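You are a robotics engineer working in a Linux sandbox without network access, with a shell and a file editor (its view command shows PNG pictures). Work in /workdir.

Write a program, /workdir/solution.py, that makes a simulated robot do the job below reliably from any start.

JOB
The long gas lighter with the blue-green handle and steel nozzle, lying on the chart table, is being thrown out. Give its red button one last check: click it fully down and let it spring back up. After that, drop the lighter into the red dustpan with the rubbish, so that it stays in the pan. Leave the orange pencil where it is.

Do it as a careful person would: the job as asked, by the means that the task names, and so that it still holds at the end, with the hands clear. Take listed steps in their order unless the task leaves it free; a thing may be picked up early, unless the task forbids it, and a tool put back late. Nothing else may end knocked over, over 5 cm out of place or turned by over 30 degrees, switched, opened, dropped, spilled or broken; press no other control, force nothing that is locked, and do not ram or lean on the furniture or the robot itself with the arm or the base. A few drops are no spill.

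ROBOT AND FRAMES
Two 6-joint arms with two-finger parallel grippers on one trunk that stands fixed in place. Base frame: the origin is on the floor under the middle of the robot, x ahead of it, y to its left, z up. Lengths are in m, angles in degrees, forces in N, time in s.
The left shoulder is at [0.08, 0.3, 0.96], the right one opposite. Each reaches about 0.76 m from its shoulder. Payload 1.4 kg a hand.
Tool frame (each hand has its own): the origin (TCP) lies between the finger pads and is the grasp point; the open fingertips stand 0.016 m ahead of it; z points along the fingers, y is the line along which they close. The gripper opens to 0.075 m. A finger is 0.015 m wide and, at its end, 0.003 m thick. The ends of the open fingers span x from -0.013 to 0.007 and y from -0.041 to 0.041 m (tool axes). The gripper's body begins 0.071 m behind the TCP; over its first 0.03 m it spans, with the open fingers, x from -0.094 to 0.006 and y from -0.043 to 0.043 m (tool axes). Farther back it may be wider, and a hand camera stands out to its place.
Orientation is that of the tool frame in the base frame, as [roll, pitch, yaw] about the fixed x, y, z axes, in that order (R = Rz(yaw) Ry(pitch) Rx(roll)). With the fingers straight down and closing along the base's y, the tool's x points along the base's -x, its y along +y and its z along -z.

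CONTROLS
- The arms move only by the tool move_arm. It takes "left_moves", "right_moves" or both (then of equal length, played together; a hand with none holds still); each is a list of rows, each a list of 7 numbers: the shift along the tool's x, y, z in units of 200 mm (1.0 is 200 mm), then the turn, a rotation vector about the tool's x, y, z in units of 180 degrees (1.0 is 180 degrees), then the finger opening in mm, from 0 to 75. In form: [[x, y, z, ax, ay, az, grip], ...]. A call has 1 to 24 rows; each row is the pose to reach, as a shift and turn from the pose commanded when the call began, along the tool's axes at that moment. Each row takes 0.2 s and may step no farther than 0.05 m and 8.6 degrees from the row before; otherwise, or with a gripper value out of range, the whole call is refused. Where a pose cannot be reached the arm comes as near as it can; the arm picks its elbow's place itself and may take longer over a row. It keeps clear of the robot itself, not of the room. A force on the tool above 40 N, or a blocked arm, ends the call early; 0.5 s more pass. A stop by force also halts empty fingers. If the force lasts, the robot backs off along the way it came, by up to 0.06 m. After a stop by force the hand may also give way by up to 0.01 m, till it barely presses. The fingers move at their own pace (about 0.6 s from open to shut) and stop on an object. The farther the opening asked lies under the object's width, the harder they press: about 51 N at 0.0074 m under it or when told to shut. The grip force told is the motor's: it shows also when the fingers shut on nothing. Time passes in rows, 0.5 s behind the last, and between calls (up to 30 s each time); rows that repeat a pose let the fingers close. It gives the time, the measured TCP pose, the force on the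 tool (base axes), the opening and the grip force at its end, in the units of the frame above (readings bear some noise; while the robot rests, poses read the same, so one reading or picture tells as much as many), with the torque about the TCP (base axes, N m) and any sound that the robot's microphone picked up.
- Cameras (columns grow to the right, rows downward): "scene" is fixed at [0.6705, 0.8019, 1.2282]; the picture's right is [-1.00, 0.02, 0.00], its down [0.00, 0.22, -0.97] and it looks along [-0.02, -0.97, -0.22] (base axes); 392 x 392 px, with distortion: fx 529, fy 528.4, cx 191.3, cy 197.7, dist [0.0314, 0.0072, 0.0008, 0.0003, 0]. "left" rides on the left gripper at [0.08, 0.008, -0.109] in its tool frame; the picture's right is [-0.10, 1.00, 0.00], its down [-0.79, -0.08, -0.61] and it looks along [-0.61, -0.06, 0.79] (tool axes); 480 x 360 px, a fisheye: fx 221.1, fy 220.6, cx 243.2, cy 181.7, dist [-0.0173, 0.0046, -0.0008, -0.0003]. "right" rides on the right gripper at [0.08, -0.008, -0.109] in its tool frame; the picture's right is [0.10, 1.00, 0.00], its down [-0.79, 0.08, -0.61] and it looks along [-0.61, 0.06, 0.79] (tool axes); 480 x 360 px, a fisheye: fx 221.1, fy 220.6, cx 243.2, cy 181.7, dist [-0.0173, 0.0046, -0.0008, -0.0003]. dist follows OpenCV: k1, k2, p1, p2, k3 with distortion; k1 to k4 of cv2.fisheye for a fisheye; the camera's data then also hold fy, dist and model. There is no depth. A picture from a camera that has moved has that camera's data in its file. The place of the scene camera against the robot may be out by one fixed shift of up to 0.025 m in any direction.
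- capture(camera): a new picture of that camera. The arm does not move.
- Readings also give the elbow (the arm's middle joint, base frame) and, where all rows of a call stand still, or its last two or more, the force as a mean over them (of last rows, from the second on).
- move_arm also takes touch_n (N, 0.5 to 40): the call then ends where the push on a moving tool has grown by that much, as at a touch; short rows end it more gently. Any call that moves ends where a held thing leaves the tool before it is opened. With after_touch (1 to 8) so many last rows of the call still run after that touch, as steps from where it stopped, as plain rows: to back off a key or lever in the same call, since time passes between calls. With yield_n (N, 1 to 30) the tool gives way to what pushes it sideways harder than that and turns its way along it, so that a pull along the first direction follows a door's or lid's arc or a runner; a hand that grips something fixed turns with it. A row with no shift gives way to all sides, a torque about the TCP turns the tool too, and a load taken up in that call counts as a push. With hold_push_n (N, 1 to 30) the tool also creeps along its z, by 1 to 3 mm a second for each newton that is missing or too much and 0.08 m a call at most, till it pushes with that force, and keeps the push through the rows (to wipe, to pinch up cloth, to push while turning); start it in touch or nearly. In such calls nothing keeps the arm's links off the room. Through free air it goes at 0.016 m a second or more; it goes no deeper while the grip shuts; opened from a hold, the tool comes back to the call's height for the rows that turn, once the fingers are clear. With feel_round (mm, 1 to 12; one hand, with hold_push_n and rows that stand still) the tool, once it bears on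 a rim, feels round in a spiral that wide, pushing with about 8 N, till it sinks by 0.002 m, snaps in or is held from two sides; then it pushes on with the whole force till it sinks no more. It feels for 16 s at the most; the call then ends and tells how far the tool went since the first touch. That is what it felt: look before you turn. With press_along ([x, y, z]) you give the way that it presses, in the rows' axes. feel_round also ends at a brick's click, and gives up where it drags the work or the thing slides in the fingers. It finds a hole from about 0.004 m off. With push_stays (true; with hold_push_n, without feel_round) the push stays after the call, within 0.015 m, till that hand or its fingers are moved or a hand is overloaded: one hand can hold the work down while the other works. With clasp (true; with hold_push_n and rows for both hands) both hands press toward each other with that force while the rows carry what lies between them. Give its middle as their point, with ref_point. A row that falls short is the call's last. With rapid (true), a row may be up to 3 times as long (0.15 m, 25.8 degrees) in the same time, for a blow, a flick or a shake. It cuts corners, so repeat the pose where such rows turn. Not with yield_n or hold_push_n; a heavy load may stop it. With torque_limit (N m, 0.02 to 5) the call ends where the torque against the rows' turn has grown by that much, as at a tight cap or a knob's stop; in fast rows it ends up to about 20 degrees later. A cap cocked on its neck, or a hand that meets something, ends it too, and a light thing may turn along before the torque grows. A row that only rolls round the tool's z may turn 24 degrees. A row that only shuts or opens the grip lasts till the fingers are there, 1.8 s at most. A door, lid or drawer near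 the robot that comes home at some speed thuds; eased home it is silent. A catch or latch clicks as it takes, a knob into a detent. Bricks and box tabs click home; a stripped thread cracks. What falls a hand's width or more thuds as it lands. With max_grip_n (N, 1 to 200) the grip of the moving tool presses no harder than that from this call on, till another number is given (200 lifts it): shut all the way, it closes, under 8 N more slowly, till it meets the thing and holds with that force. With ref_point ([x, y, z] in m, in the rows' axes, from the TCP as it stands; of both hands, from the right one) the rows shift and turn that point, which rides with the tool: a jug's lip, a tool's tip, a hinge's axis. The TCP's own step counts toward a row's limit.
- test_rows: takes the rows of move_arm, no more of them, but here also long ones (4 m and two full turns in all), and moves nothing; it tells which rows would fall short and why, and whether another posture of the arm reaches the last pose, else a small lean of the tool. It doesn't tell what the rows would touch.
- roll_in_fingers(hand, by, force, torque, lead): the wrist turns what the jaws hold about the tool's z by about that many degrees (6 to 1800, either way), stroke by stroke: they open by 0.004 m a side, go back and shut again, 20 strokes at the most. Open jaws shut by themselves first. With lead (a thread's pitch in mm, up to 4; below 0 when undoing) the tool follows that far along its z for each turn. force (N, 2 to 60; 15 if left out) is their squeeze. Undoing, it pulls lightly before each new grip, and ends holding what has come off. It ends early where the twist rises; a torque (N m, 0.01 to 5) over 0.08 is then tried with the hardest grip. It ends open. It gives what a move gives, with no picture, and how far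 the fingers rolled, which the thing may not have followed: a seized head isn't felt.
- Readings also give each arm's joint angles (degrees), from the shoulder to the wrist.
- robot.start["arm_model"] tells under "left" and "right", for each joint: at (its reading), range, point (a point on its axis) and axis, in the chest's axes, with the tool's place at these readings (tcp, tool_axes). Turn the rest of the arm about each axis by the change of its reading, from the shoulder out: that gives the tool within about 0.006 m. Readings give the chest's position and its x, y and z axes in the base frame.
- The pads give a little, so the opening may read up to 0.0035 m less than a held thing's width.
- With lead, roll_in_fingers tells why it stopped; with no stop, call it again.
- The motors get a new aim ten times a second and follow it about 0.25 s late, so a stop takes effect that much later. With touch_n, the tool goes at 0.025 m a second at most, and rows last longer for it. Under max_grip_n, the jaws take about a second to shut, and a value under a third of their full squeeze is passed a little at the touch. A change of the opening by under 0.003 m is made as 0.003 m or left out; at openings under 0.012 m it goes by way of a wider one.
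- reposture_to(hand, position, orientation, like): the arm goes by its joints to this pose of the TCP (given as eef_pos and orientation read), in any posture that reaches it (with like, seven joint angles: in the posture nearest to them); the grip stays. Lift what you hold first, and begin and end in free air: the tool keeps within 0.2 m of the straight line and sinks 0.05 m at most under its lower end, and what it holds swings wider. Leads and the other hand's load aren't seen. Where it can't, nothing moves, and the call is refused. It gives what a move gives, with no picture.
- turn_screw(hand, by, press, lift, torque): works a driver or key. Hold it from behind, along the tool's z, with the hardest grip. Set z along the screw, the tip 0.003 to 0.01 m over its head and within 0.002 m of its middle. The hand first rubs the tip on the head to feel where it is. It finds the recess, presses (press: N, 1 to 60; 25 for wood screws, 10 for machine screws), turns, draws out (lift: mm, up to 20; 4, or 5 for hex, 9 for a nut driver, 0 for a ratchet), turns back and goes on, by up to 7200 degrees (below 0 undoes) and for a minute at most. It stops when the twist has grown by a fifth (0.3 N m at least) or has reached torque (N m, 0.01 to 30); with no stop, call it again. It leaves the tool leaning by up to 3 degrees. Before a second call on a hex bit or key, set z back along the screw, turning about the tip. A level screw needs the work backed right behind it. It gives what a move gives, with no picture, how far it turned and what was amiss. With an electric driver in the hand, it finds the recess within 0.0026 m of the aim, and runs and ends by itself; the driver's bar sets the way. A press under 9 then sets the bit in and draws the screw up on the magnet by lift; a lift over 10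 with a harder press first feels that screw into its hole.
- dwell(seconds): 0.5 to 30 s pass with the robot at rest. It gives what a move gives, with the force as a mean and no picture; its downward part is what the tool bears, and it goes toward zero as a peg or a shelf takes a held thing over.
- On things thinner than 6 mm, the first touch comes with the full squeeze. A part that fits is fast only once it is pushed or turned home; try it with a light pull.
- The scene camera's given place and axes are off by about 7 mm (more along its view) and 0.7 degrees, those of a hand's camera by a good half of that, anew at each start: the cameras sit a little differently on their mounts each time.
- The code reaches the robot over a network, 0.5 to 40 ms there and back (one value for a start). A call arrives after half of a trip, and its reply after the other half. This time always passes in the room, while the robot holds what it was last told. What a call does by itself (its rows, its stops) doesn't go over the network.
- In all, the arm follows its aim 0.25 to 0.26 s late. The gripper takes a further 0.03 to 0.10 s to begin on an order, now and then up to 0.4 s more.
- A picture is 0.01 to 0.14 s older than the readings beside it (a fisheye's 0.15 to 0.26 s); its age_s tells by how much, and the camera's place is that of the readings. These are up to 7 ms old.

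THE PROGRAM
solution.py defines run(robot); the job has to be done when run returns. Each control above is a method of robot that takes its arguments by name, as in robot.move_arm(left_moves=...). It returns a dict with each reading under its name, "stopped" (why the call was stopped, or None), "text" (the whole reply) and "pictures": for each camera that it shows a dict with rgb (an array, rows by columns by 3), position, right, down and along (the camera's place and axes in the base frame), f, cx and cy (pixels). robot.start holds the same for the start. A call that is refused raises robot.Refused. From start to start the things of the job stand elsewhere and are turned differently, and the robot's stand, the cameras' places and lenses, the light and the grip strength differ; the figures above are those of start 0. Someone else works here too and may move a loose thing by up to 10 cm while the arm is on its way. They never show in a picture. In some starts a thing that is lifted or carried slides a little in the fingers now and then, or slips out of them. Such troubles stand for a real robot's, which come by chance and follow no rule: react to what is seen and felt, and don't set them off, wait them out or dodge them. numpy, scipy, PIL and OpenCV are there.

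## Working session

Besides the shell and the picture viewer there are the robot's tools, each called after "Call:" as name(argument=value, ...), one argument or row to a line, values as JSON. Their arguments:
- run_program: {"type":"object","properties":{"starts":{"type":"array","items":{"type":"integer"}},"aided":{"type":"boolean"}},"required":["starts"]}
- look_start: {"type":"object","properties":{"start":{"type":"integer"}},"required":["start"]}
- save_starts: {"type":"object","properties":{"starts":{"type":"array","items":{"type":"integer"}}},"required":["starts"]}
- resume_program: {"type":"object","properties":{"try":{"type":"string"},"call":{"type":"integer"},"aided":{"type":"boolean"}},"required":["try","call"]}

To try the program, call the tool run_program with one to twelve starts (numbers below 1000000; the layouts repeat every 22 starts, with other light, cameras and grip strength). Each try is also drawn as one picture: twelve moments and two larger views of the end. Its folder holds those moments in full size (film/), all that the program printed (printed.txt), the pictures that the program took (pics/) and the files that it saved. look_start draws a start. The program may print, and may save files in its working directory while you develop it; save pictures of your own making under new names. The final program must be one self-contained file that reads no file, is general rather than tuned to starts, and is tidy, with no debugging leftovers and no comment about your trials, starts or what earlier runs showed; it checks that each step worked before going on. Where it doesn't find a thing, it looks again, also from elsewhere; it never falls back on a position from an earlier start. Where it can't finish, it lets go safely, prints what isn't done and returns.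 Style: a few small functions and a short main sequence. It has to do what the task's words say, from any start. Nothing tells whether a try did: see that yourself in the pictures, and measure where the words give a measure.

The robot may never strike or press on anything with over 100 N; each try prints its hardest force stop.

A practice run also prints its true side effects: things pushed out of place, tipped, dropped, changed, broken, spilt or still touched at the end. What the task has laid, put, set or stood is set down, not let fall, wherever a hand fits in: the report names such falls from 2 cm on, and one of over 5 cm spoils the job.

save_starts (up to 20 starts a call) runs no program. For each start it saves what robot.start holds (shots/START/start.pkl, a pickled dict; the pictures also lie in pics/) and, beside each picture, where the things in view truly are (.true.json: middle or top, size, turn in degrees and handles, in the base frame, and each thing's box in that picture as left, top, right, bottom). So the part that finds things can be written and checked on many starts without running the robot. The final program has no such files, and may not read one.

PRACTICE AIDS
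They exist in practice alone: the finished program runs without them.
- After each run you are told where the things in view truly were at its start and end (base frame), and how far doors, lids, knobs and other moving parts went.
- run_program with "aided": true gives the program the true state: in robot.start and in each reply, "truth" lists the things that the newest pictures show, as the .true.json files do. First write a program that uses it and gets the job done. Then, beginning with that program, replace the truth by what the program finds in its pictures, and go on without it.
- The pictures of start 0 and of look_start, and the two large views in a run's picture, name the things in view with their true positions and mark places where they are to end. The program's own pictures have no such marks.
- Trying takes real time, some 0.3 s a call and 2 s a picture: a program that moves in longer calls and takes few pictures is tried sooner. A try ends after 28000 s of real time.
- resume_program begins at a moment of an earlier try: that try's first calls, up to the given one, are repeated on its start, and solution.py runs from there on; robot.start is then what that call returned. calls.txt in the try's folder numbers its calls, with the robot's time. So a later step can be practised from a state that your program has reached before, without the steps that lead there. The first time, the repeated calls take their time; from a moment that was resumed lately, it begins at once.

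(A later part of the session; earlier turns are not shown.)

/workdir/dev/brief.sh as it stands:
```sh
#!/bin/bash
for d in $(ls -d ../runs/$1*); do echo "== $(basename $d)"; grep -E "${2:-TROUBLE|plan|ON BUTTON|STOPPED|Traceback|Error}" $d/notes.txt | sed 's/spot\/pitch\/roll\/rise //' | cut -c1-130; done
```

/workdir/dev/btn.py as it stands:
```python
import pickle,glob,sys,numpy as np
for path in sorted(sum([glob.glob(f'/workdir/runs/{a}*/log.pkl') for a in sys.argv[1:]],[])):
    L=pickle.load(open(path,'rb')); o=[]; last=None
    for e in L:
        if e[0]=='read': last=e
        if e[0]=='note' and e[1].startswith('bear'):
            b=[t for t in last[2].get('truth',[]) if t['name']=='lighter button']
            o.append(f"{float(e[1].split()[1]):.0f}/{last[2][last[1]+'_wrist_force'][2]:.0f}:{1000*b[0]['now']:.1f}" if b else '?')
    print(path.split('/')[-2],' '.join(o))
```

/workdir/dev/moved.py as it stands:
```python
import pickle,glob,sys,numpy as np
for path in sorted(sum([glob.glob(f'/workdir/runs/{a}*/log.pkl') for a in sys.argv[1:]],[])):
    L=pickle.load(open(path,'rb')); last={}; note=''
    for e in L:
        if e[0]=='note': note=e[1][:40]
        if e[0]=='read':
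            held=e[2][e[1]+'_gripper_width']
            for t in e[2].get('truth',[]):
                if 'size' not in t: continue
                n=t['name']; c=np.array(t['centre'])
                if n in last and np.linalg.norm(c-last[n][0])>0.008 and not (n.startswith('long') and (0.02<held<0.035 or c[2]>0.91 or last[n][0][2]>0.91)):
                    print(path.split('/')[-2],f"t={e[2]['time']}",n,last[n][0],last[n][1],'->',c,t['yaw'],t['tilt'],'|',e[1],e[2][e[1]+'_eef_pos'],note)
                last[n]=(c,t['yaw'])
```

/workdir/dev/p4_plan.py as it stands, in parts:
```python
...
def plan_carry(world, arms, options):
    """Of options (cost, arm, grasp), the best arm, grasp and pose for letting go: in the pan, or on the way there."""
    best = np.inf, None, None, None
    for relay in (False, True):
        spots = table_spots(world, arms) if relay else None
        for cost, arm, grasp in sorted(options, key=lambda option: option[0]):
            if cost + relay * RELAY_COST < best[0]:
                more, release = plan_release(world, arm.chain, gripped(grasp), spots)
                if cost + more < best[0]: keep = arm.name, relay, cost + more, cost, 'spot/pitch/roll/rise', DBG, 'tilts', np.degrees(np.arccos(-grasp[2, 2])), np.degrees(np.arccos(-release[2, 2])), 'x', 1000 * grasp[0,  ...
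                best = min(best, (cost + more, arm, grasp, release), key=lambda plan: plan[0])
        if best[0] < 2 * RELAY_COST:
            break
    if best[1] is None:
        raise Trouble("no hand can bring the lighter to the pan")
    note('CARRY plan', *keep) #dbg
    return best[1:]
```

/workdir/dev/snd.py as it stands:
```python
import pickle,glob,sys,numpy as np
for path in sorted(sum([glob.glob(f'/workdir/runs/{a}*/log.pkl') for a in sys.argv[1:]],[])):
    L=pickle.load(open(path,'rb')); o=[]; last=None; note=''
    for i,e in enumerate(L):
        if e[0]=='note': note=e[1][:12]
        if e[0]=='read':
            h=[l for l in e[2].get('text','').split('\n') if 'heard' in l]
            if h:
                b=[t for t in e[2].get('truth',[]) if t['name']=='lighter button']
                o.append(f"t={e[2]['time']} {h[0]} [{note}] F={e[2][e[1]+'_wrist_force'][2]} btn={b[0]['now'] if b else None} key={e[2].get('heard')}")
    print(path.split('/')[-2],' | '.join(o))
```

Call:
run_program(
  starts=[112,113,115,116,117,118,119,121],
  aided=true,
)

```text
start 112: the program ran to its end; ended at 103 s after 72 calls; force stops 0; side effects: none; picture: runs/018_start112/film.png
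truly, at the start (base frame, m): lighter button middle [0.465, 0.147, 0.909], slid to -0.0 (shut 0.0, open 0.003); long gas lighter middle [0.46, 0.179, 0.892], turned 98.0 degrees; dustpan middle [0.71, -0.128, 0.912], turned 88.0 degrees; pilot book door latch middle [0.405, -0.208, 0.84], turned to 0.0 degrees (shut 0.0, open 90.0); portable radio middle [0.65, -0.35, 1.015], turned -90.0 degrees; top navigation drawer middle [0.581, 0.06, 0.724], slid to 0.0 (shut 0.0, open 0.336); chart pencil middle [0.71, 0.23, 0.884], turned -90.0 degrees; harbour chart middle [0.6, 0.59, 0.88], its own corners [[0.439, 0.792, 0.88], [0.461, 0.372, 0.88], [0.761, 0.388, 0.881], [0.739, 0.808, 0.88]], 100% lying open; top chart drawer middle [0.578, 0.58, 0.743], slid to 0.0 (shut 0.0, open 0.336); pilot book door middle [0.421, -0.289, 0.476], turned to 0.0 degrees (shut 0.0, open 105.0)
truly, at the end (base frame, m): long gas lighter middle [0.719, -0.037, 0.896], turned 40.0 degrees; dustpan middle [0.71, -0.128, 0.912], turned 88.0 degrees; pilot book door latch middle [0.405, -0.208, 0.84], turned to 0.0 degrees (shut 0.0, open 90.0); portable radio middle [0.65, -0.35, 1.015], turned -90.0 degrees; chart pencil middle [0.71, 0.23, 0.884], turned -90.0 degrees; plotter mark button middle [0.793, 0.115, 1.15], slid to -0.0 (shut 0.0, open 0.003); plotter power button middle [0.793, 0.19, 1.15], slid to -0.0 (shut 0.0, open 0.003); plotter clear button middle [0.793, 0.04, 1.15], slid to -0.0 (shut 0.0, open 0.003)
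truly, parts that move: lighter button slides from 0 (shut) to 3 (open) mm: -0 at the start, -0 to 3 on the way, -0 at the end; pilot book door latch turns from 0 (shut) to 90 (open) degrees: 0 at the start, 0 to 0 on the way, 0 at the end; top navigation drawer slides from 0 (shut) to 336 (open) mm: 0 at the start, 0 to 0 on the way, 0 at the end; top chart drawer slides from 0 (shut) to 336 (open) mm: 0 at the start, 0 to 0 on the way, 0 at the end; pilot book door turns from 0 (shut) to 105 (open) degrees: 0 at the start, 0 to 0 on the way, 0 at the end; plotter power button slides from 0 (shut) to 3 (open) mm: -0 at the start, -0 to -0 on the way, -0 at the end; plotter mark button slides from 0 (shut) to 3 (open) mm: -0 at the start, -0 to -0 on the way, -0 at the end; plotter clear button slides from 0 (shut) to 3 (open) mm: -0 at the start, -0 to -0 on the way, -0 at the end
cpu 15

start 113: the program ran to its end; ended at 124 s after 96 calls; force stops 0; side effects: none; picture: runs/018_start113/film.png
truly, at the start (base frame, m): lighter button middle [0.598, -0.224, 0.909], slid to -0.0 (shut 0.0, open 0.003); long gas lighter middle [0.611, -0.253, 0.892], turned -66.0 degrees; dustpan middle [0.566, -0.569, 0.912], turned -135.0 degrees; pilot book door latch middle [0.21, -0.434, 0.84], turned to 0.0 degrees (shut 0.0, open 90.0); top navigation drawer middle [0.524, -0.368, 0.724], slid to 0.0 (shut 0.0, open 0.336); third navigation drawer middle [0.524, -0.368, 0.543], slid to 0.0 (shut 0.0, open 0.336)
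truly, at the end (base frame, m): lighter button middle [0.516, -0.596, 0.913], slid to -0.0 (shut 0.0, open 0.003); long gas lighter middle [0.519, -0.629, 0.896], turned -86.0 degrees; dustpan middle [0.566, -0.569, 0.912], turned -135.0 degrees; plotter clear button middle [0.66, -0.532, 1.15], slid to -0.0 (shut 0.0, open 0.003); anchor watch knob middle [0.58, -0.606, 1.28], turned to 0.0 degrees (shut 0.0, open 150.0); plotter mark button middle [0.713, -0.479, 1.15], slid to -0.0 (shut 0.0, open 0.003); echo sounder switch middle [0.46, -0.721, 1.199], turned to -24.0 degrees (shut -24.0, open 24.0); portable radio middle [0.283, -0.707, 1.015], turned -135.0 degrees; plotter power button middle [0.766, -0.426, 1.15], slid to -0.0 (shut 0.0, open 0.003); top navigation drawer middle [0.524, -0.368, 0.724], slid to 0.0 (shut 0.0, open 0.336); shoal depth knob middle [0.384, -0.802, 1.195], turned to 0.0 degrees (shut 0.0, open 150.0)
truly, parts that move: lighter button slides from 0 (shut) to 3 (open) mm: -0 at the start, -0 to 3 on the way, -0 at the end; pilot book door latch turns from 0 (shut) to 90 (open) degrees: 0 at the start, 0 to 0 on the way, 0 at the end; top navigation drawer slides from 0 (shut) to 336 (open) mm: 0 at the start, 0 to 0 on the way, 0 at the end; third navigation drawer slides from 0 (shut) to 336 (open) mm: 0 at the start, 0 to 0 on the way, 0 at the end; plotter clear button slides from 0 (shut) to 3 (open) mm: -0 at the start, -0 to -0 on the way, -0 at the end; plotter mark button slides from 0 (shut) to 3 (open) mm: -0 at the start, -0 to -0 on the way, -0 at the end; plotter power button slides from 0 (shut) to 3 (open) mm: -0 at the start, -0 to -0 on the way, -0 at the end; anchor watch knob turns from 0 (shut) to 150 (open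) degrees: 0 at the start, 0 to 0 on the way, 0 at the end
cpu 15

start 115: the program ran to its end; ended at 102 s after 75 calls; force stops 0; side effects: none; picture: runs/018_start115/film.png
truly, at the start (base frame, m): long gas lighter middle [0.343, 0.589, 0.892], turned -123.0 degrees; dustpan middle [0.576, 0.488, 0.912], turned 62.0 degrees; top navigation drawer middle [0.404, 0.488, 0.724], slid to 0.0 (shut 0.0, open 0.336); harbour chart middle [0.042, 0.877, 0.88], its own corners [[-0.214, 0.906, 0.88], [0.098, 0.625, 0.88], [0.299, 0.848, 0.881], [-0.013, 1.129, 0.88]], 100% lying open; chart pencil middle [0.446, 0.771, 0.884], turned -45.0 degrees; plotter power button middle [0.462, 0.73, 1.15], slid to -0.0 (shut 0.0, open 0.003); plotter mark button middle [0.515, 0.677, 1.15], slid to -0.0 (shut 0.0, open 0.003)
truly, at the end (base frame, m): long gas lighter middle [0.604, 0.531, 0.896], turned -56.0 degrees; dustpan middle [0.576, 0.488, 0.912], turned 62.0 degrees; plotter mark button middle [0.515, 0.677, 1.15], slid to -0.0 (shut 0.0, open 0.003); plotter clear button middle [0.568, 0.624, 1.15], slid to -0.0 (shut 0.0, open 0.003); plotter power button middle [0.462, 0.73, 1.15], slid to -0.0 (shut 0.0, open 0.003); anchor watch knob middle [0.641, 0.545, 1.28], turned to 0.0 degrees (shut 0.0, open 150.0); chart pencil middle [0.446, 0.771, 0.884], turned -45.0 degrees; print button middle [0.342, 0.851, 1.285], slid to -0.0 (shut 0.0, open 0.003); echo sounder switch middle [0.757, 0.424, 1.199], turned to -24.0 degrees (shut -24.0, open 24.0)
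truly, parts that move: top navigation drawer slides from 0 (shut) to 336 (open) mm: 0 at the start, 0 to 0 on the way, 0 at the end; plotter power button slides from 0 (shut) to 3 (open) mm: -0 at the start, -0 to -0 on the way, -0 at the end; plotter mark button slides from 0 (shut) to 3 (open) mm: -0 at the start, -0 to -0 on the way, -0 at the end; plotter clear button slides from 0 (shut) to 3 (open) mm: -0 at the start, -0 to -0 on the way, -0 at the end; pilot book door latch turns from 0 (shut) to 90 (open) degrees: 0 at the start, 0 to 0 on the way, 0 at the end; anchor watch knob turns from 0 (shut) to 150 (open) degrees: 0 at the start, 0 to 0 on the way, 0 at the end; lighter button slides from 0 (shut) to 3 (open) mm: -0 at the start, -0 to 3 on the way, -0 at the end; third navigation drawer slides from 0 (shut) to 336 (open) mm: 0 at the start, 0 to 0 on the way, 0 at the end
cpu 9

start 116: the program ran to its end; ended at 135 s after 93 calls; force stops 0; side effects: none; picture: runs/018_start116/film.png
truly, at the start (base frame, m): lighter button middle [0.446, 0.097, 0.909], slid to -0.0 (shut 0.0, open 0.003); long gas lighter middle [0.444, 0.065, 0.892], turned -93.0 degrees; dustpan middle [0.705, -0.064, 0.912], turned -94.0 degrees; pilot book door latch middle [0.405, -0.208, 0.84], turned to 0.0 degrees (shut 0.0, open 90.0); portable radio middle [0.65, -0.35, 1.015], turned -90.0 degrees; top navigation drawer middle [0.581, 0.06, 0.724], slid to 0.0 (shut 0.0, open 0.336); chart pencil middle [0.706, 0.23, 0.884], turned -90.0 degrees; harbour chart middle [0.6, 0.59, 0.88], its own corners [[0.439, 0.792, 0.88], [0.461, 0.372, 0.88], [0.761, 0.388, 0.881], [0.739, 0.808, 0.88]], 100% lying open; top chart drawer middle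 [0.578, 0.58, 0.743], slid to 0.0 (shut 0.0, open 0.336); pilot book door middle [0.421, -0.289, 0.476], turned to 0.0 degrees (shut 0.0, open 105.0)
truly, at the end (base frame, m): lighter button middle [0.719, -0.128, 0.913], slid to -0.0 (shut 0.0, open 0.003); long gas lighter middle [0.695, -0.15, 0.896], turned -138.0 degrees; dustpan middle [0.705, -0.064, 0.912], turned -94.0 degrees; pilot book door latch middle [0.405, -0.208, 0.84], turned to 0.0 degrees (shut 0.0, open 90.0); portable radio middle [0.65, -0.35, 1.015], turned -90.0 degrees; echo sounder switch middle [0.785, -0.235, 1.199], turned to -24.0 degrees (shut -24.0, open 24.0); shoal depth knob middle [0.789, -0.345, 1.195], turned to 0.0 degrees (shut 0.0, open 150.0); harbour chart middle [0.6, 0.59, 0.88], its own corners [[0.439, 0.792, 0.88], [0.461, 0.372, 0.88], [0.761, 0.388, 0.881], [0.739, 0.808, 0.88]], 100% lying open; anchor watch knob middle [0.789, -0.068, 1.28], turned to 0.0 degrees (shut 0.0, open 150.0)
truly, parts that move: lighter button slides from 0 (shut) to 3 (open) mm: -0 at the start, -0 to 3 on the way, -0 at the end; pilot book door latch turns from 0 (shut) to 90 (open) degrees: 0 at the start, 0 to 0 on the way, 0 at the end; top navigation drawer slides from 0 (shut) to 336 (open) mm: 0 at the start, 0 to 0 on the way, 0 at the end; top chart drawer slides from 0 (shut) to 336 (open) mm: 0 at the start, 0 to 0 on the way, 0 at the end; pilot book door turns from 0 (shut) to 105 (open) degrees: 0 at the start, 0 to 0 on the way, 0 at the end; plotter mark button slides from 0 (shut) to 3 (open) mm: -0 at the start, -0 to -0 on the way, -0 at the end; plotter power button slides from 0 (shut) to 3 (open) mm: -0 at the start, -0 to -0 on the way, -0 at the end; plotter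 clear button slides from 0 (shut) to 3 (open) mm: -0 at the start, -0 to -0 on the way, -0 at the end
cpu 17

start 117: the program ran to its end; ended at 135 s after 99 calls; force stops 0; side effects: none; picture: runs/018_start117/film.png
truly, at the start (base frame, m): lighter button middle [0.405, -0.006, 0.909], slid to -0.0 (shut 0.0, open 0.003); long gas lighter middle [0.397, -0.037, 0.892], turned -105.0 degrees; dustpan middle [0.649, -0.102, 0.912], turned -90.0 degrees; pilot book door latch middle [0.355, -0.258, 0.84], turned to 0.0 degrees (shut 0.0, open 90.0); portable radio middle [0.6, -0.4, 1.015], turned -90.0 degrees; harbour chart middle [0.55, 0.54, 0.88], its own corners [[0.389, 0.742, 0.88], [0.411, 0.322, 0.88], [0.711, 0.338, 0.881], [0.689, 0.758, 0.88]], 100% lying open; top chart drawer middle [0.528, 0.53, 0.743], slid to 0.0 (shut 0.0, open 0.336); top navigation drawer middle [0.531, 0.01, 0.724], slid to 0.0 (shut 0.0, open 0.336); chart pencil middle [0.692, 0.18, 0.884], turned -90.0 degrees; pilot book door middle [0.371, -0.339, 0.476], turned to 0.0 degrees (shut 0.0, open 105.0); fourth chart drawer middle [0.528, 0.53, 0.597], slid to -0.0 (shut 0.0, open 0.336)
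truly, at the end (base frame, m): lighter button middle [0.639, -0.157, 0.913], slid to -0.0 (shut 0.0, open 0.003); long gas lighter middle [0.661, -0.181, 0.896], turned -48.0 degrees; dustpan middle [0.649, -0.102, 0.912], turned -90.0 degrees; pilot book door latch middle [0.355, -0.258, 0.84], turned to 0.0 degrees (shut 0.0, open 90.0); portable radio middle [0.6, -0.4, 1.015], turned -90.0 degrees; harbour chart middle [0.55, 0.54, 0.88], its own corners [[0.389, 0.742, 0.88], [0.411, 0.322, 0.88], [0.711, 0.338, 0.881], [0.689, 0.758, 0.88]], 100% lying open; echo sounder switch middle [0.735, -0.285, 1.199], turned to -24.0 degrees (shut -24.0, open 24.0); plotter clear button middle [0.743, -0.01, 1.15], slid to -0.0 (shut 0.0, open 0.003); anchor watch knob middle [0.739, -0.118, 1.28], turned to 0.0 degrees (shut 0.0, open 150.0); plotter mark button middle [0.743, 0.065, 1.15], slid to -0.0 (shut 0.0, open 0.003); shoal depth knob middle [0.739, -0.395, 1.195], turned to 0.0 degrees (shut 0.0, open 150.0)
truly, parts that move: lighter button slides from 0 (shut) to 3 (open) mm: -0 at the start, -0 to 3 on the way, -0 at the end; pilot book door latch turns from 0 (shut) to 90 (open) degrees: 0 at the start, 0 to 0 on the way, 0 at the end; top chart drawer slides from 0 (shut) to 336 (open) mm: 0 at the start, 0 to 0 on the way, 0 at the end; top navigation drawer slides from 0 (shut) to 336 (open) mm: 0 at the start, 0 to 0 on the way, 0 at the end; pilot book door turns from 0 (shut) to 105 (open) degrees: 0 at the start, 0 to 0 on the way, 0 at the end; fourth chart drawer slides from 0 (shut) to 336 (open) mm: -0 at the start, -0 to -0 on the way, -0 at the end; plotter mark button slides from 0 (shut) to 3 (open) mm: -0 at the start, -0 to -0 on the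 way, -0 at the end; plotter power button slides from 0 (shut) to 3 (open) mm: -0 at the start, -0 to -0 on the way, -0 at the end
cpu 17

start 118: the program ran to its end; ended at 370 s after 213 calls; force stops 0; side effects: none; picture: runs/018_start118/film.png
truly, at the start (base frame, m): lighter button middle [0.576, 0.272, 0.909], slid to -0.0 (shut 0.0, open 0.003); long gas lighter middle [0.544, 0.278, 0.892], turned 169.0 degrees; dustpan middle [0.676, -0.059, 0.912], turned -31.0 degrees; pilot book door latch middle [0.455, -0.208, 0.84], turned to 0.0 degrees (shut 0.0, open 90.0); portable radio middle [0.7, -0.35, 1.015], turned -90.0 degrees; top navigation drawer middle [0.631, 0.06, 0.724], slid to 0.0 (shut 0.0, open 0.336); harbour chart middle [0.65, 0.59, 0.88], its own corners [[0.489, 0.792, 0.88], [0.511, 0.372, 0.88], [0.811, 0.388, 0.881], [0.789, 0.808, 0.88]], 100% lying open; top chart drawer middle [0.628, 0.58, 0.743], slid to 0.0 (shut 0.0, open 0.336); chart pencil middle [0.799, 0.23, 0.884], turned -90.0 degrees; pilot book door middle [0.471, -0.289, 0.476], turned to 0.0 degrees (shut 0.0, open 105.0)
truly, at the end (base frame, m): long gas lighter middle [0.742, -0.088, 0.896], turned -75.0 degrees; dustpan middle [0.676, -0.059, 0.912], turned -31.0 degrees; pilot book door latch middle [0.455, -0.208, 0.84], turned to 0.0 degrees (shut 0.0, open 90.0); portable radio middle [0.7, -0.35, 1.015], turned -90.0 degrees
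truly, parts that move: lighter button slides from 0 (shut) to 3 (open) mm: -0 at the start, -0 to 3 on the way, -0 at the end; pilot book door latch turns from 0 (shut) to 90 (open) degrees: 0 at the start, 0 to 0 on the way, 0 at the end; top navigation drawer slides from 0 (shut) to 336 (open) mm: 0 at the start, 0 to 0 on the way, 0 at the end; top chart drawer slides from 0 (shut) to 336 (open) mm: 0 at the start, 0 to 0 on the way, 0 at the end; pilot book door turns from 0 (shut) to 105 (open) degrees: 0 at the start, 0 to 0 on the way, 0 at the end; plotter power button slides from 0 (shut) to 3 (open) mm: -0 at the start, -0 to -0 on the way, -0 at the end; plotter mark button slides from 0 (shut) to 3 (open) mm: -0 at the start, -0 to -0 on the way, -0 at the end; plotter clear button slides from 0 (shut) to 3 (open) mm: -0 at the start, -0 to -0 on the way, -0 at the end
cpu 108

start 119: the program ran to its end; ended at 88 s after 65 calls; force stops 0; side effects: none; picture: runs/018_start119/film.png
truly, at the start (base frame, m): lighter button middle [0.504, 0.138, 0.909], slid to -0.0 (shut 0.0, open 0.003); long gas lighter middle [0.499, 0.17, 0.892], turned 99.0 degrees; dustpan middle [0.699, -0.187, 0.912], turned -173.0 degrees; pilot book door latch middle [0.405, -0.258, 0.84], turned to 0.0 degrees (shut 0.0, open 90.0); portable radio middle [0.65, -0.4, 1.015], turned -90.0 degrees; harbour chart middle [0.6, 0.54, 0.88], its own corners [[0.439, 0.742, 0.88], [0.461, 0.322, 0.88], [0.761, 0.338, 0.881], [0.739, 0.758, 0.88]], 100% lying open; top chart drawer middle [0.578, 0.53, 0.743], slid to 0.0 (shut 0.0, open 0.336); chart pencil middle [0.65, 0.115, 0.884], turned -90.0 degrees; pilot book door middle [0.421, -0.339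, 0.476], turned to 0.0 degrees (shut 0.0, open 105.0); top navigation drawer middle [0.581, 0.01, 0.724], slid to 0.0 (shut 0.0, open 0.336)
truly, at the end (base frame, m): lighter button middle [0.646, -0.188, 0.913], slid to -0.0 (shut 0.0, open 0.003); long gas lighter middle [0.626, -0.213, 0.896], turned -128.0 degrees; dustpan middle [0.699, -0.187, 0.912], turned -173.0 degrees; pilot book door latch middle [0.405, -0.258, 0.84], turned to 0.0 degrees (shut 0.0, open 90.0); portable radio middle [0.65, -0.4, 1.015], turned -90.0 degrees; harbour chart middle [0.6, 0.54, 0.88], its own corners [[0.439, 0.742, 0.88], [0.461, 0.322, 0.88], [0.761, 0.338, 0.881], [0.739, 0.758, 0.88]], 100% lying open; echo sounder switch middle [0.785, -0.285, 1.199], turned to -24.0 degrees (shut -24.0, open 24.0); plotter clear button middle [0.793, -0.01, 1.15], slid to -0.0 (shut 0.0, open 0.003); chart pencil middle [0.65, 0.115, 0.884], turned -90.0 degrees; anchor watch knob middle [0.789, -0.118, 1.28], turned to 0.0 degrees (shut 0.0, open 150.0)
truly, parts that move: lighter button slides from 0 (shut) to 3 (open) mm: -0 at the start, -0 to 3 on the way, -0 at the end; pilot book door latch turns from 0 (shut) to 90 (open) degrees: 0 at the start, 0 to 0 on the way, 0 at the end; top chart drawer slides from 0 (shut) to 336 (open) mm: 0 at the start, 0 to 0 on the way, 0 at the end; pilot book door turns from 0 (shut) to 105 (open) degrees: 0 at the start, 0 to 0 on the way, 0 at the end; top navigation drawer slides from 0 (shut) to 336 (open) mm: 0 at the start, 0 to 0 on the way, 0 at the end; plotter power button slides from 0 (shut) to 3 (open) mm: -0 at the start, -0 to -0 on the way, -0 at the end; plotter mark button slides from 0 (shut) to 3 (open) mm: -0 at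 the start, -0 to -0 on the way, -0 at the end; echo sounder switch turns from -24 (shut) to 24 (open) degrees: -24 at the start, -24 to -24 on the way, -24 at the end
cpu 10

start 121: the program ran to its end; ended at 139 s after 97 calls; force stops 0; side effects: none; picture: runs/018_start121/film.png
truly, at the start (base frame, m): lighter button middle [0.517, 0.272, 0.909], slid to -0.0 (shut 0.0, open 0.003); long gas lighter middle [0.486, 0.282, 0.892], turned 163.0 degrees; dustpan middle [0.699, -0.052, 0.912], turned -90.0 degrees; pilot book door latch middle [0.405, -0.208, 0.84], turned to 0.0 degrees (shut 0.0, open 90.0); portable radio middle [0.65, -0.35, 1.015], turned -90.0 degrees; top navigation drawer middle [0.581, 0.06, 0.724], slid to 0.0 (shut 0.0, open 0.336); harbour chart middle [0.6, 0.59, 0.88], its own corners [[0.439, 0.792, 0.88], [0.461, 0.372, 0.88], [0.761, 0.388, 0.881], [0.739, 0.808, 0.88]], 100% lying open; top chart drawer middle [0.578, 0.58, 0.743], slid to 0.0 (shut 0.0, open 0.336); pilot book door middle [0.421, -0.289, 0.476], turned to 0.0 degrees (shut 0.0, open 105.0); chart pencil middle [0.742, 0.23, 0.884], turned -90.0 degrees
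truly, at the end (base frame, m): lighter button middle [0.68, -0.11, 0.913], slid to -0.0 (shut 0.0, open 0.003); long gas lighter middle [0.704, -0.132, 0.896], turned -41.0 degrees; dustpan middle [0.699, -0.052, 0.912], turned -90.0 degrees; pilot book door latch middle [0.405, -0.208, 0.84], turned to 0.0 degrees (shut 0.0, open 90.0); portable radio middle [0.65, -0.35, 1.015], turned -90.0 degrees; echo sounder switch middle [0.785, -0.235, 1.199], turned to -24.0 degrees (shut -24.0, open 24.0); harbour chart middle [0.6, 0.59, 0.88], its own corners [[0.439, 0.792, 0.88], [0.461, 0.372, 0.88], [0.761, 0.388, 0.881], [0.739, 0.808, 0.88]], 100% lying open
truly, parts that move: lighter button slides from 0 (shut) to 3 (open) mm: -0 at the start, -0 to 3 on the way, -0 at the end; pilot book door latch turns from 0 (shut) to 90 (open) degrees: 0 at the start, 0 to 0 on the way, 0 at the end; top navigation drawer slides from 0 (shut) to 336 (open) mm: 0 at the start, 0 to 0 on the way, 0 at the end; top chart drawer slides from 0 (shut) to 336 (open) mm: 0 at the start, 0 to 0 on the way, 0 at the end; pilot book door turns from 0 (shut) to 105 (open) degrees: 0 at the start, 0 to 0 on the way, 0 at the end; plotter power button slides from 0 (shut) to 3 (open) mm: -0 at the start, -0 to -0 on the way, -0 at the end; plotter mark button slides from 0 (shut) to 3 (open) mm: -0 at the start, -0 to -0 on the way, -0 at the end; plotter clear button slides from 0 (shut) to 3 (open) mm: -0 at the start, -0 to -0 on the way, -0 at the end
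cpu 30
```

```bash
cd /workdir/dev; ./brief.sh 018 "TROUBLE|plan|STOPPED|Traceback|Error|REANCHOR" | grep -v "^STOPPED" | cut -c1-112; python btn.py 018; python snd.py 018 | sed 's/key=[a-z, ]*//g' | cut -c1-200
```

```text
== 018_start112
PRESS plan left 0.16 tilt 6.00 yaw -15.00
CARRY plan right False 7.25 4.00 (0.80 -20.00 0.00 19.00) tilts 38.28 56.00 x 0.89 roll -14.00
CARRY plan right False 3.09 0 (0.80 -20.00 -10.00 21.00) tilts 35.32 56.13 x 1.44 roll -0.00
CARRY plan right False 1.37 0 (0.80 -10.00 -10.00 12.00) tilts 38.04 48.94 x 2.43 roll -0.00
== 018_start113
PRESS plan right 0.96 tilt 18.00 yaw -15.00
TROUBLE the lighter has moved
PRESS plan right 0.18 tilt 8.48 yaw -0.63
CARRY plan right False 2.85 0.41 (0.80 -10.00 30.00 15.00) tilts 18.00 40.76 x 2.84 roll 0.00
CARRY plan right False 2.44 0 (0.80 -10.00 30.00 15.00) tilts 17.67 40.54 x 2.39 roll -0.00
== 018_start115
PRESS plan left 0.89 tilt 6.00 yaw 60.00
CARRY plan left False 8.03 1.56 (4.60 0.00 40.00 14.00) tilts 18.00 43.23 x 37.16 roll 0.00
CARRY plan left False 8.40 0 (6.40 0.00 40.00 16.00) tilts 17.66 43.12 x 38.03 roll -0.00
== 018_start116
PRESS plan left 0.09 tilt 6.00 yaw -0.00
CARRY plan right False 7.53 2.80 (2.00 10.00 30.00 29.00) tilts 36.00 53.99 x 39.11 roll 0.00
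TROUBLE the right arm was stopped (stopped in row 4 (right hand): the held thing left the tool; the commanded po
CARRY plan right False 7.77 2.80 (2.20 10.00 30.00 25.00) tilts 36.00 53.99 x 39.11 roll 0.00
CARRY plan right False 5.25 0 (2.00 10.00 30.00 29.00) tilts 36.13 54.10 x 39.90 roll -0.00
== 018_start117
PRESS plan left 0.28 tilt 8.48 yaw -15.63
TROUBLE the lighter has moved
PRESS plan left 0.43 tilt 12.00 yaw -15.00
CARRY plan right False 4.45 2.80 (0.80 0.00 20.00 7.00) tilts 36.00 40.52 x 39.11 roll 0.00
TROUBLE the right arm was stopped (stopped in row 4 (right hand): the held thing left the tool; the commanded po
CARRY plan right False 3.96 0.13 (2.00 0.00 20.00 7.00) tilts 9.00 21.86 x 6.10 roll 0.00
CARRY plan right False 3.93 0 (2.00 0.00 20.00 8.00) tilts 8.51 21.67 x 9.53 roll -0.00
== 018_start118
PRESS plan left 1.40 tilt 12.00 yaw -75.00
CARRY plan left True 18.08 1.65 (13.20 10.00 -50.00 24.00) tilts 36.00 65.79 x 9.11 roll 0.00
CARRY plan left True 23.88 0 (23.20 -10.00 10.00 12.00) tilts 35.68 27.24 x 8.10 roll -0.00
CARRY plan left False 18.10 2.37 (2.30 20.00 70.00 62.00) tilts 19.27 65.71 x -32.16 roll -7.00
CARRY plan left False 18.88 2.46 (2.30 20.00 70.00 62.00) tilts 11.38 68.23 x -31.10 roll -7.00
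CARRY plan left False 16.55 0 (2.30 20.00 70.00 62.00) tilts 9.31 68.13 x -30.23 roll -0.00
TROUBLE no hand can bring the lighter to the pan
TROUBLE no hand can bring the lighter to the pan
TROUBLE no hand can bring the lighter to the pan
== 018_start119
PRESS plan left 0.16 tilt 6.00 yaw -15.00
CARRY plan left False 9.33 2.08 (1.50 -10.00 70.00 29.00) tilts 27.00 67.73 x 38.18 roll 0.00
CARRY plan left False 6.55 0 (0.80 -10.00 70.00 32.00) tilts 26.69 67.73 x 39.49 roll -0.00
== 018_start121
PRESS plan left 0.89 tilt 6.00 yaw -60.00
CARRY plan left True 8.06 0.41 (7.60 0.00 -10.00 2.00) tilts 18.00 20.51 x 7.16 roll 0.00
CARRY plan left True 7.84 0 (7.70 0.00 -10.00 4.00) tilts 17.75 20.30 x 8.16 roll -0.00
CARRY plan right False 2.85 0.41 (0.80 -10.00 30.00 15.00) tilts 18.00 40.76 x 2.84 roll 0.00
CARRY plan right False 1.94 0 (0.80 -10.00 30.00 15.00) tilts 18.45 41.06 x 5.78 roll -0.00
018_start112 18/21:3.0 24/27:3.0
018_start113 18/21:3.0 24/25:3.0 26/26:3.0
018_start115 18/20:3.0 24/26:3.0
018_start116 18/20:3.0 24/27:3.0
018_start117 18/18:3.0 24/25:3.0
018_start118 18/21:3.0 24/24:3.0 27/28:3.0
018_start119 18/22:3.0 24/26:3.0 26/28:3.0
018_start121 18/20:3.0 24/24:3.0 26/28:3.0
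018_start112 t=42.6 heard: click [CONTACT [-0.] F=21.2 btn=0.003 
018_start113 t=78.0 heard: click [CONTACT [0.1] F=20.6 btn=0.003 
018_start115 t=55.1 heard: click [CONTACT [-0.] F=19.8 btn=0.003 
018_start116 t=31.6 heard: click [CONTACT [ 0.] F=20.2 btn=0.003 
018_start117 t=54.7 heard: click [CONTACT [-0.] F=17.9 btn=0.003 
018_start118 t=73.4 heard: click [CONTACT [ 0.] F=21.2 btn=0.003 
018_start119 t=32.0 heard: click [CONTACT [-0.] F=22.1 btn=0.003 
018_start121 t=31.3 heard: click [CONTACT [-0.] F=20.2 btn=0.003 
```

```bash
cd /workdir/dev; python moved.py 018 | cut -c1-110
```

```text
018_start113 t=51.7 long gas lighter [ 0.611 -0.253  0.892] -66.0 -> [ 0.564 -0.281  0.892] -62.0 0 | right [0
018_start113 t=52.7 long gas lighter [ 0.564 -0.281  0.892] -62.0 -> [ 0.531 -0.299  0.892] -60.0 0 | right [0
018_start115 t=93.7 long gas lighter [0.594 0.527 0.906] -58.0 -> [0.604 0.531 0.896] -56.0 0 | left [0.5778, 
018_start116 t=116.7 long gas lighter [ 0.685 -0.146  0.908] -137.0 -> [ 0.695 -0.15   0.896] -138.0 0 | right
018_start117 t=24.6 long gas lighter [ 0.397 -0.037  0.892] -105.0 -> [ 0.429 -0.081  0.892] -106.0 0 | left [
018_start117 t=86.0 long gas lighter [ 0.428 -0.08   0.892] -106.0 -> [ 0.42  -0.082  0.892] -109.0 0 | right 
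018_start117 t=126.4 long gas lighter [ 0.658 -0.183  0.905] -48.0 -> [ 0.661 -0.181  0.896] -48.0 0 | right [
018_start118 t=177.4 long gas lighter [0.51  0.201 0.892] -104.0 -> [0.523 0.169 0.892] -104.0 0 | left [0.524
018_start118 t=178.4 long gas lighter [0.523 0.169 0.892] -104.0 -> [0.536 0.139 0.892] -105.0 0 | left [0.524
```

```bash
cd /workdir/dev; grep -E "find|room|plan|^hold|TROUBLE|in pan|^pan" ../runs/018_start118/notes.txt | sed 's/spot\/pitch\/roll\/rise //' | cut -c1-125
```

```text
find red None
find teal (0.95 1.00 1.00 1.51 (1.39 0.10 0) [608.5 269.2 892. ] 169.21)
find red (0.91 1.00 0.88 1.21 (0.65 1.50 0) [728.4 -87.9 880. ] -29.49)
find teal (0.99 1.00 1.00 1.51 (1.23 0.20 0) [609.8 257.9 892. ] 171.28)
room 0.76 480.00 4.00 radio 2.00 [ 769.7 -399.1  880. ]
find red None
find teal (0.78 1.00 0.00 1.10 (1.11 0.70 1) [617.7 299.6 894. ] 172.96)
room 0.63 495.00 4.00 radio 2.00 [ 789.2 -320.   880. ]
find red None
find teal (0.94 1.00 1.00 1.46 (1.32 1.00 0) [595.5 265.6 892. ] 172.01)
room 0.49 465.00 4.00 radio 1.70 [ 730.9 -346.4  880. ]
find red None
find teal None
find red (0.98 1.00 0.99 1.33 (0.78 1.20 0) [729.6 -79.1 880. ] -28.34)
find teal (0.93 1.00 1.00 1.45 (1.26 0.40 0) [607.1 264.6 892. ] 171.49)
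room 0.58 475.00 6.00 radio 2.00 [ 756.8 -360.5  880. ]
find red (0.92 0.91 0.82 1.14 (0.70 1.30 0) [729.6 -48.9 880. ] -27.97)
find teal (0.71 0.72 0.11 0.84 (1.05 0.30 1) [607.  283.4 894. ] 169.72)
room 0.61 490.00 4.00 radio 0.01 [575.4 802.4 880. ]
find red (0.94 0.87 0.71 1.08 (0.62 1.70 0) [709.3 -76.1 880. ] -29.23)
find teal (0.95 1.00 1.00 1.48 (1.30 0.40 0) [590.7 268.  892. ] 171.70)
room 0.46 450.00 4.00 radio 2.00 [ 714.8 -330.6  880. ]
find red None
find teal (0.97 1.00 1.00 1.44 (1.09 0.50 0) [592.6 272.5 892. ] 173.09)
room 0.54 470.00 4.00 radio 0.86 [ 758.9 -387.5  880. ]
find red (0.87 1.00 0.79 1.19 (0.71 0.20 0) [710.1 -75.3 880. ] -31.89)
find teal (0.95 1.00 1.00 1.48 (1.27 0.10 0) [605.6 274.4 892. ] 168.67)
PRESS plan left 1.40 tilt 12.00 yaw -75.00
find red None
find teal (0.96 1.00 1.00 1.57 (1.60 0.70 0) [613.  261.2 892. ] 171.59)
in pan [-223.1 -329.3 -448.7] [255.1 216.6 173.3]
CARRY plan left True 18.08 1.65 (13.20 10.00 -50.00 24.00) tilts 36.00 65.79 x 9.11 roll 0.00
find red None
find teal (1.00 0.89 1.00 1.40 (1.26 1.00 0) [609.9 257.8 892. ] 170.32)
hold 27.20 [ 8.1 -0.   7.8] [ 55.1   0.  171.3]
CARRY plan left True 23.88 0 (23.20 -10.00 10.00 12.00) tilts 35.68 27.24 x 8.10 roll -0.00
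hold 27.20 [ 8.6 -0.   8.2] [ 55.2   0.  171.3]
in pan [-374.7 -315.1 -248.2] [250.9 156.9  51.2]
find red None
find teal (0.96 1.00 1.00 1.56 (1.60 1.20 0) [513.  259.5 892. ] -100.78)
room 0.47 465.00 4.00 radio 2.00 [ 741.6 -356.1  880. ]
find red None
find teal (0.91 0.58 0.42 0.91 (1.11 0.50 0) [518.6 274.8 892. ] -100.43)
room 0.72 475.00 4.00 radio 2.00 [ 779.1 -318.5  880. ]
find red (0.98 1.00 0.99 1.31 (0.69 1.30 0) [729.  -78.3 880. ] -28.30)
find teal (0.95 1.00 1.00 1.54 (1.49 0.10 0) [521.1 261.9 892. ] -100.75)
room 0.60 470.00 6.00 radio 2.00 [ 762.5 -366.3  880. ]
in pan [-357.9 -323.8 -285.5] [243.8 136.1  15. ]
CARRY plan left False 18.10 2.37 (2.30 20.00 70.00 62.00) tilts 19.27 65.71 x -32.16 roll -7.00
find red None
find teal (0.96 0.92 1.00 1.45 (1.48 1.10 0) [561.5 202.2 892. ] -100.80)
CARRY plan left False 18.88 2.46 (2.30 20.00 70.00 62.00) tilts 11.38 68.23 x -31.10 roll -7.00
find red None
find teal (0.99 0.94 1.00 1.49 (1.45 1.10 0) [556.5 198.9 892. ] -101.22)
hold 27.50 [-30.2  -0.    9.2] [  14.6   -0.  -179.4]
CARRY plan left False 16.55 0 (2.30 20.00 70.00 62.00) tilts 9.31 68.13 x -30.23 roll -0.00
hold 27.40 [-30.2  -0.    9.6] [  13.7   -0.  -179.5]
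in pan [-44.8  17.6  87.7] [ 89.2   3.3 -93.2]
pan 0.97 0.33 [ -3.9 -10.8   5.3] [-3.4 -1.3 -3.6]
find red None
find teal None
find red None
find teal (0.69 0.72 0.42 0.77 (0.74 0.70 0) [827.7  37.6 892. ] 87.21)
room 0.65 480.00 4.00 radio 2.00 [ 774. -317.  880.]
find red None
find teal (0.78 0.91 0.58 1.15 (1.22 0.60 0) [758.4  11.6 892. ] -69.82)
room 0.46 480.00 4.00 radio 2.00 [ 773.4 -308.1  880. ]
find red None
find teal None
find red (0.84 0.85 0.60 0.97 (0.63 0.90 0) [712.3 -68.  880. ] -28.17)
find teal (0.73 1.00 0.58 1.14 (1.09 0.50 0) [760.2   3.1 892. ] -72.55)
room 0.49 460.00 4.00 radio 2.00 [ 744.3 -322.6  880. ]
find red None
find teal None
find red (0.81 1.00 0.69 1.09 (0.61 0.30 0) [710.4 -76.7 880. ] -32.35)
find teal None
in pan [-42.4  47.3 148.1] [127.7  59.  -18.3]
TROUBLE no hand can bring the lighter to the pan
find red None
find teal (0.81 1.00 0.58 1.25 (1.21 0.40 0) [779.8  13.3 892. ] -75.15)
room 0.63 470.00 4.00 radio 2.00 [ 764.1 -318.6  880. ]
find red None
find teal None
find red None
find teal (0.76 0.93 0.58 1.15 (1.24 0.50 0) [764.2  18.7 892. ] -70.65)
room 0.47 480.00 4.00 radio 2.00 [ 773.6 -311.5  880. ]
find red None
find teal None
find red (0.84 0.84 0.57 0.95 (0.61 0.90 0) [712. -67. 880.] -28.14)
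find teal (0.73 1.00 0.53 1.13 (1.10 0.40 0) [760.4   3.8 892. ] -71.63)
room 0.49 460.00 4.00 radio 2.00 [ 744.3 -321.8  880. ]
find red None
find teal None
find red None
find teal (0.63 1.00 0.74 0.90 (0.63 1.40 2) [ 898.4 -382.8  894. ] -82.90)
in pan [ -8.9  68.2 154.8] [135.7  53.  -39.9]
TROUBLE no hand can bring the lighter to the pan
find red None
find teal (0.71 1.00 0.53 1.15 (1.20 0.20 0) [755.4   5.8 892. ] -69.87)
room 0.66 470.00 4.00 radio 2.00 [ 763.8 -314.4  880. ]
find red None
find teal None
find red None
find teal (0.73 0.96 0.53 1.15 (1.26 0.40 0) [764.   17.8 892. ] -69.56)
room 0.48 480.00 4.00 radio 2.00 [ 783.6 -311.6  880. ]
find red (0.92 0.98 0.86 1.20 (0.65 1.30 0) [724.8 -77.3 880. ] -28.23)
find teal None
room 0.63 465.00 6.00 radio 2.00 [ 756.3 -355.6  880. ]
in pan [-44.2  40.6 136. ] [132.2  57.5 -26.4]
TROUBLE no hand can bring the lighter to the pan
find red None
find teal (0.78 1.00 0.58 1.20 (1.13 0.40 0) [773.6  10.6 892. ] -73.30)
room 0.64 470.00 4.00 radio 2.00 [ 764.2 -320.9  880. ]
find red None
find teal None
find red (0.84 0.89 0.78 1.03 (0.63 1.30 0) [725.3 -57.  880. ] -27.70)
find teal (0.75 0.88 0.53 1.11 (1.27 0.30 0) [738.3   6.1 892. ] -71.35)
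room 0.44 480.00 4.00 radio 2.00 [ 773.  -303.2  880. ]
in pan [-50.3  31.4 123.3] [ 93.   15.  -72.6]
```

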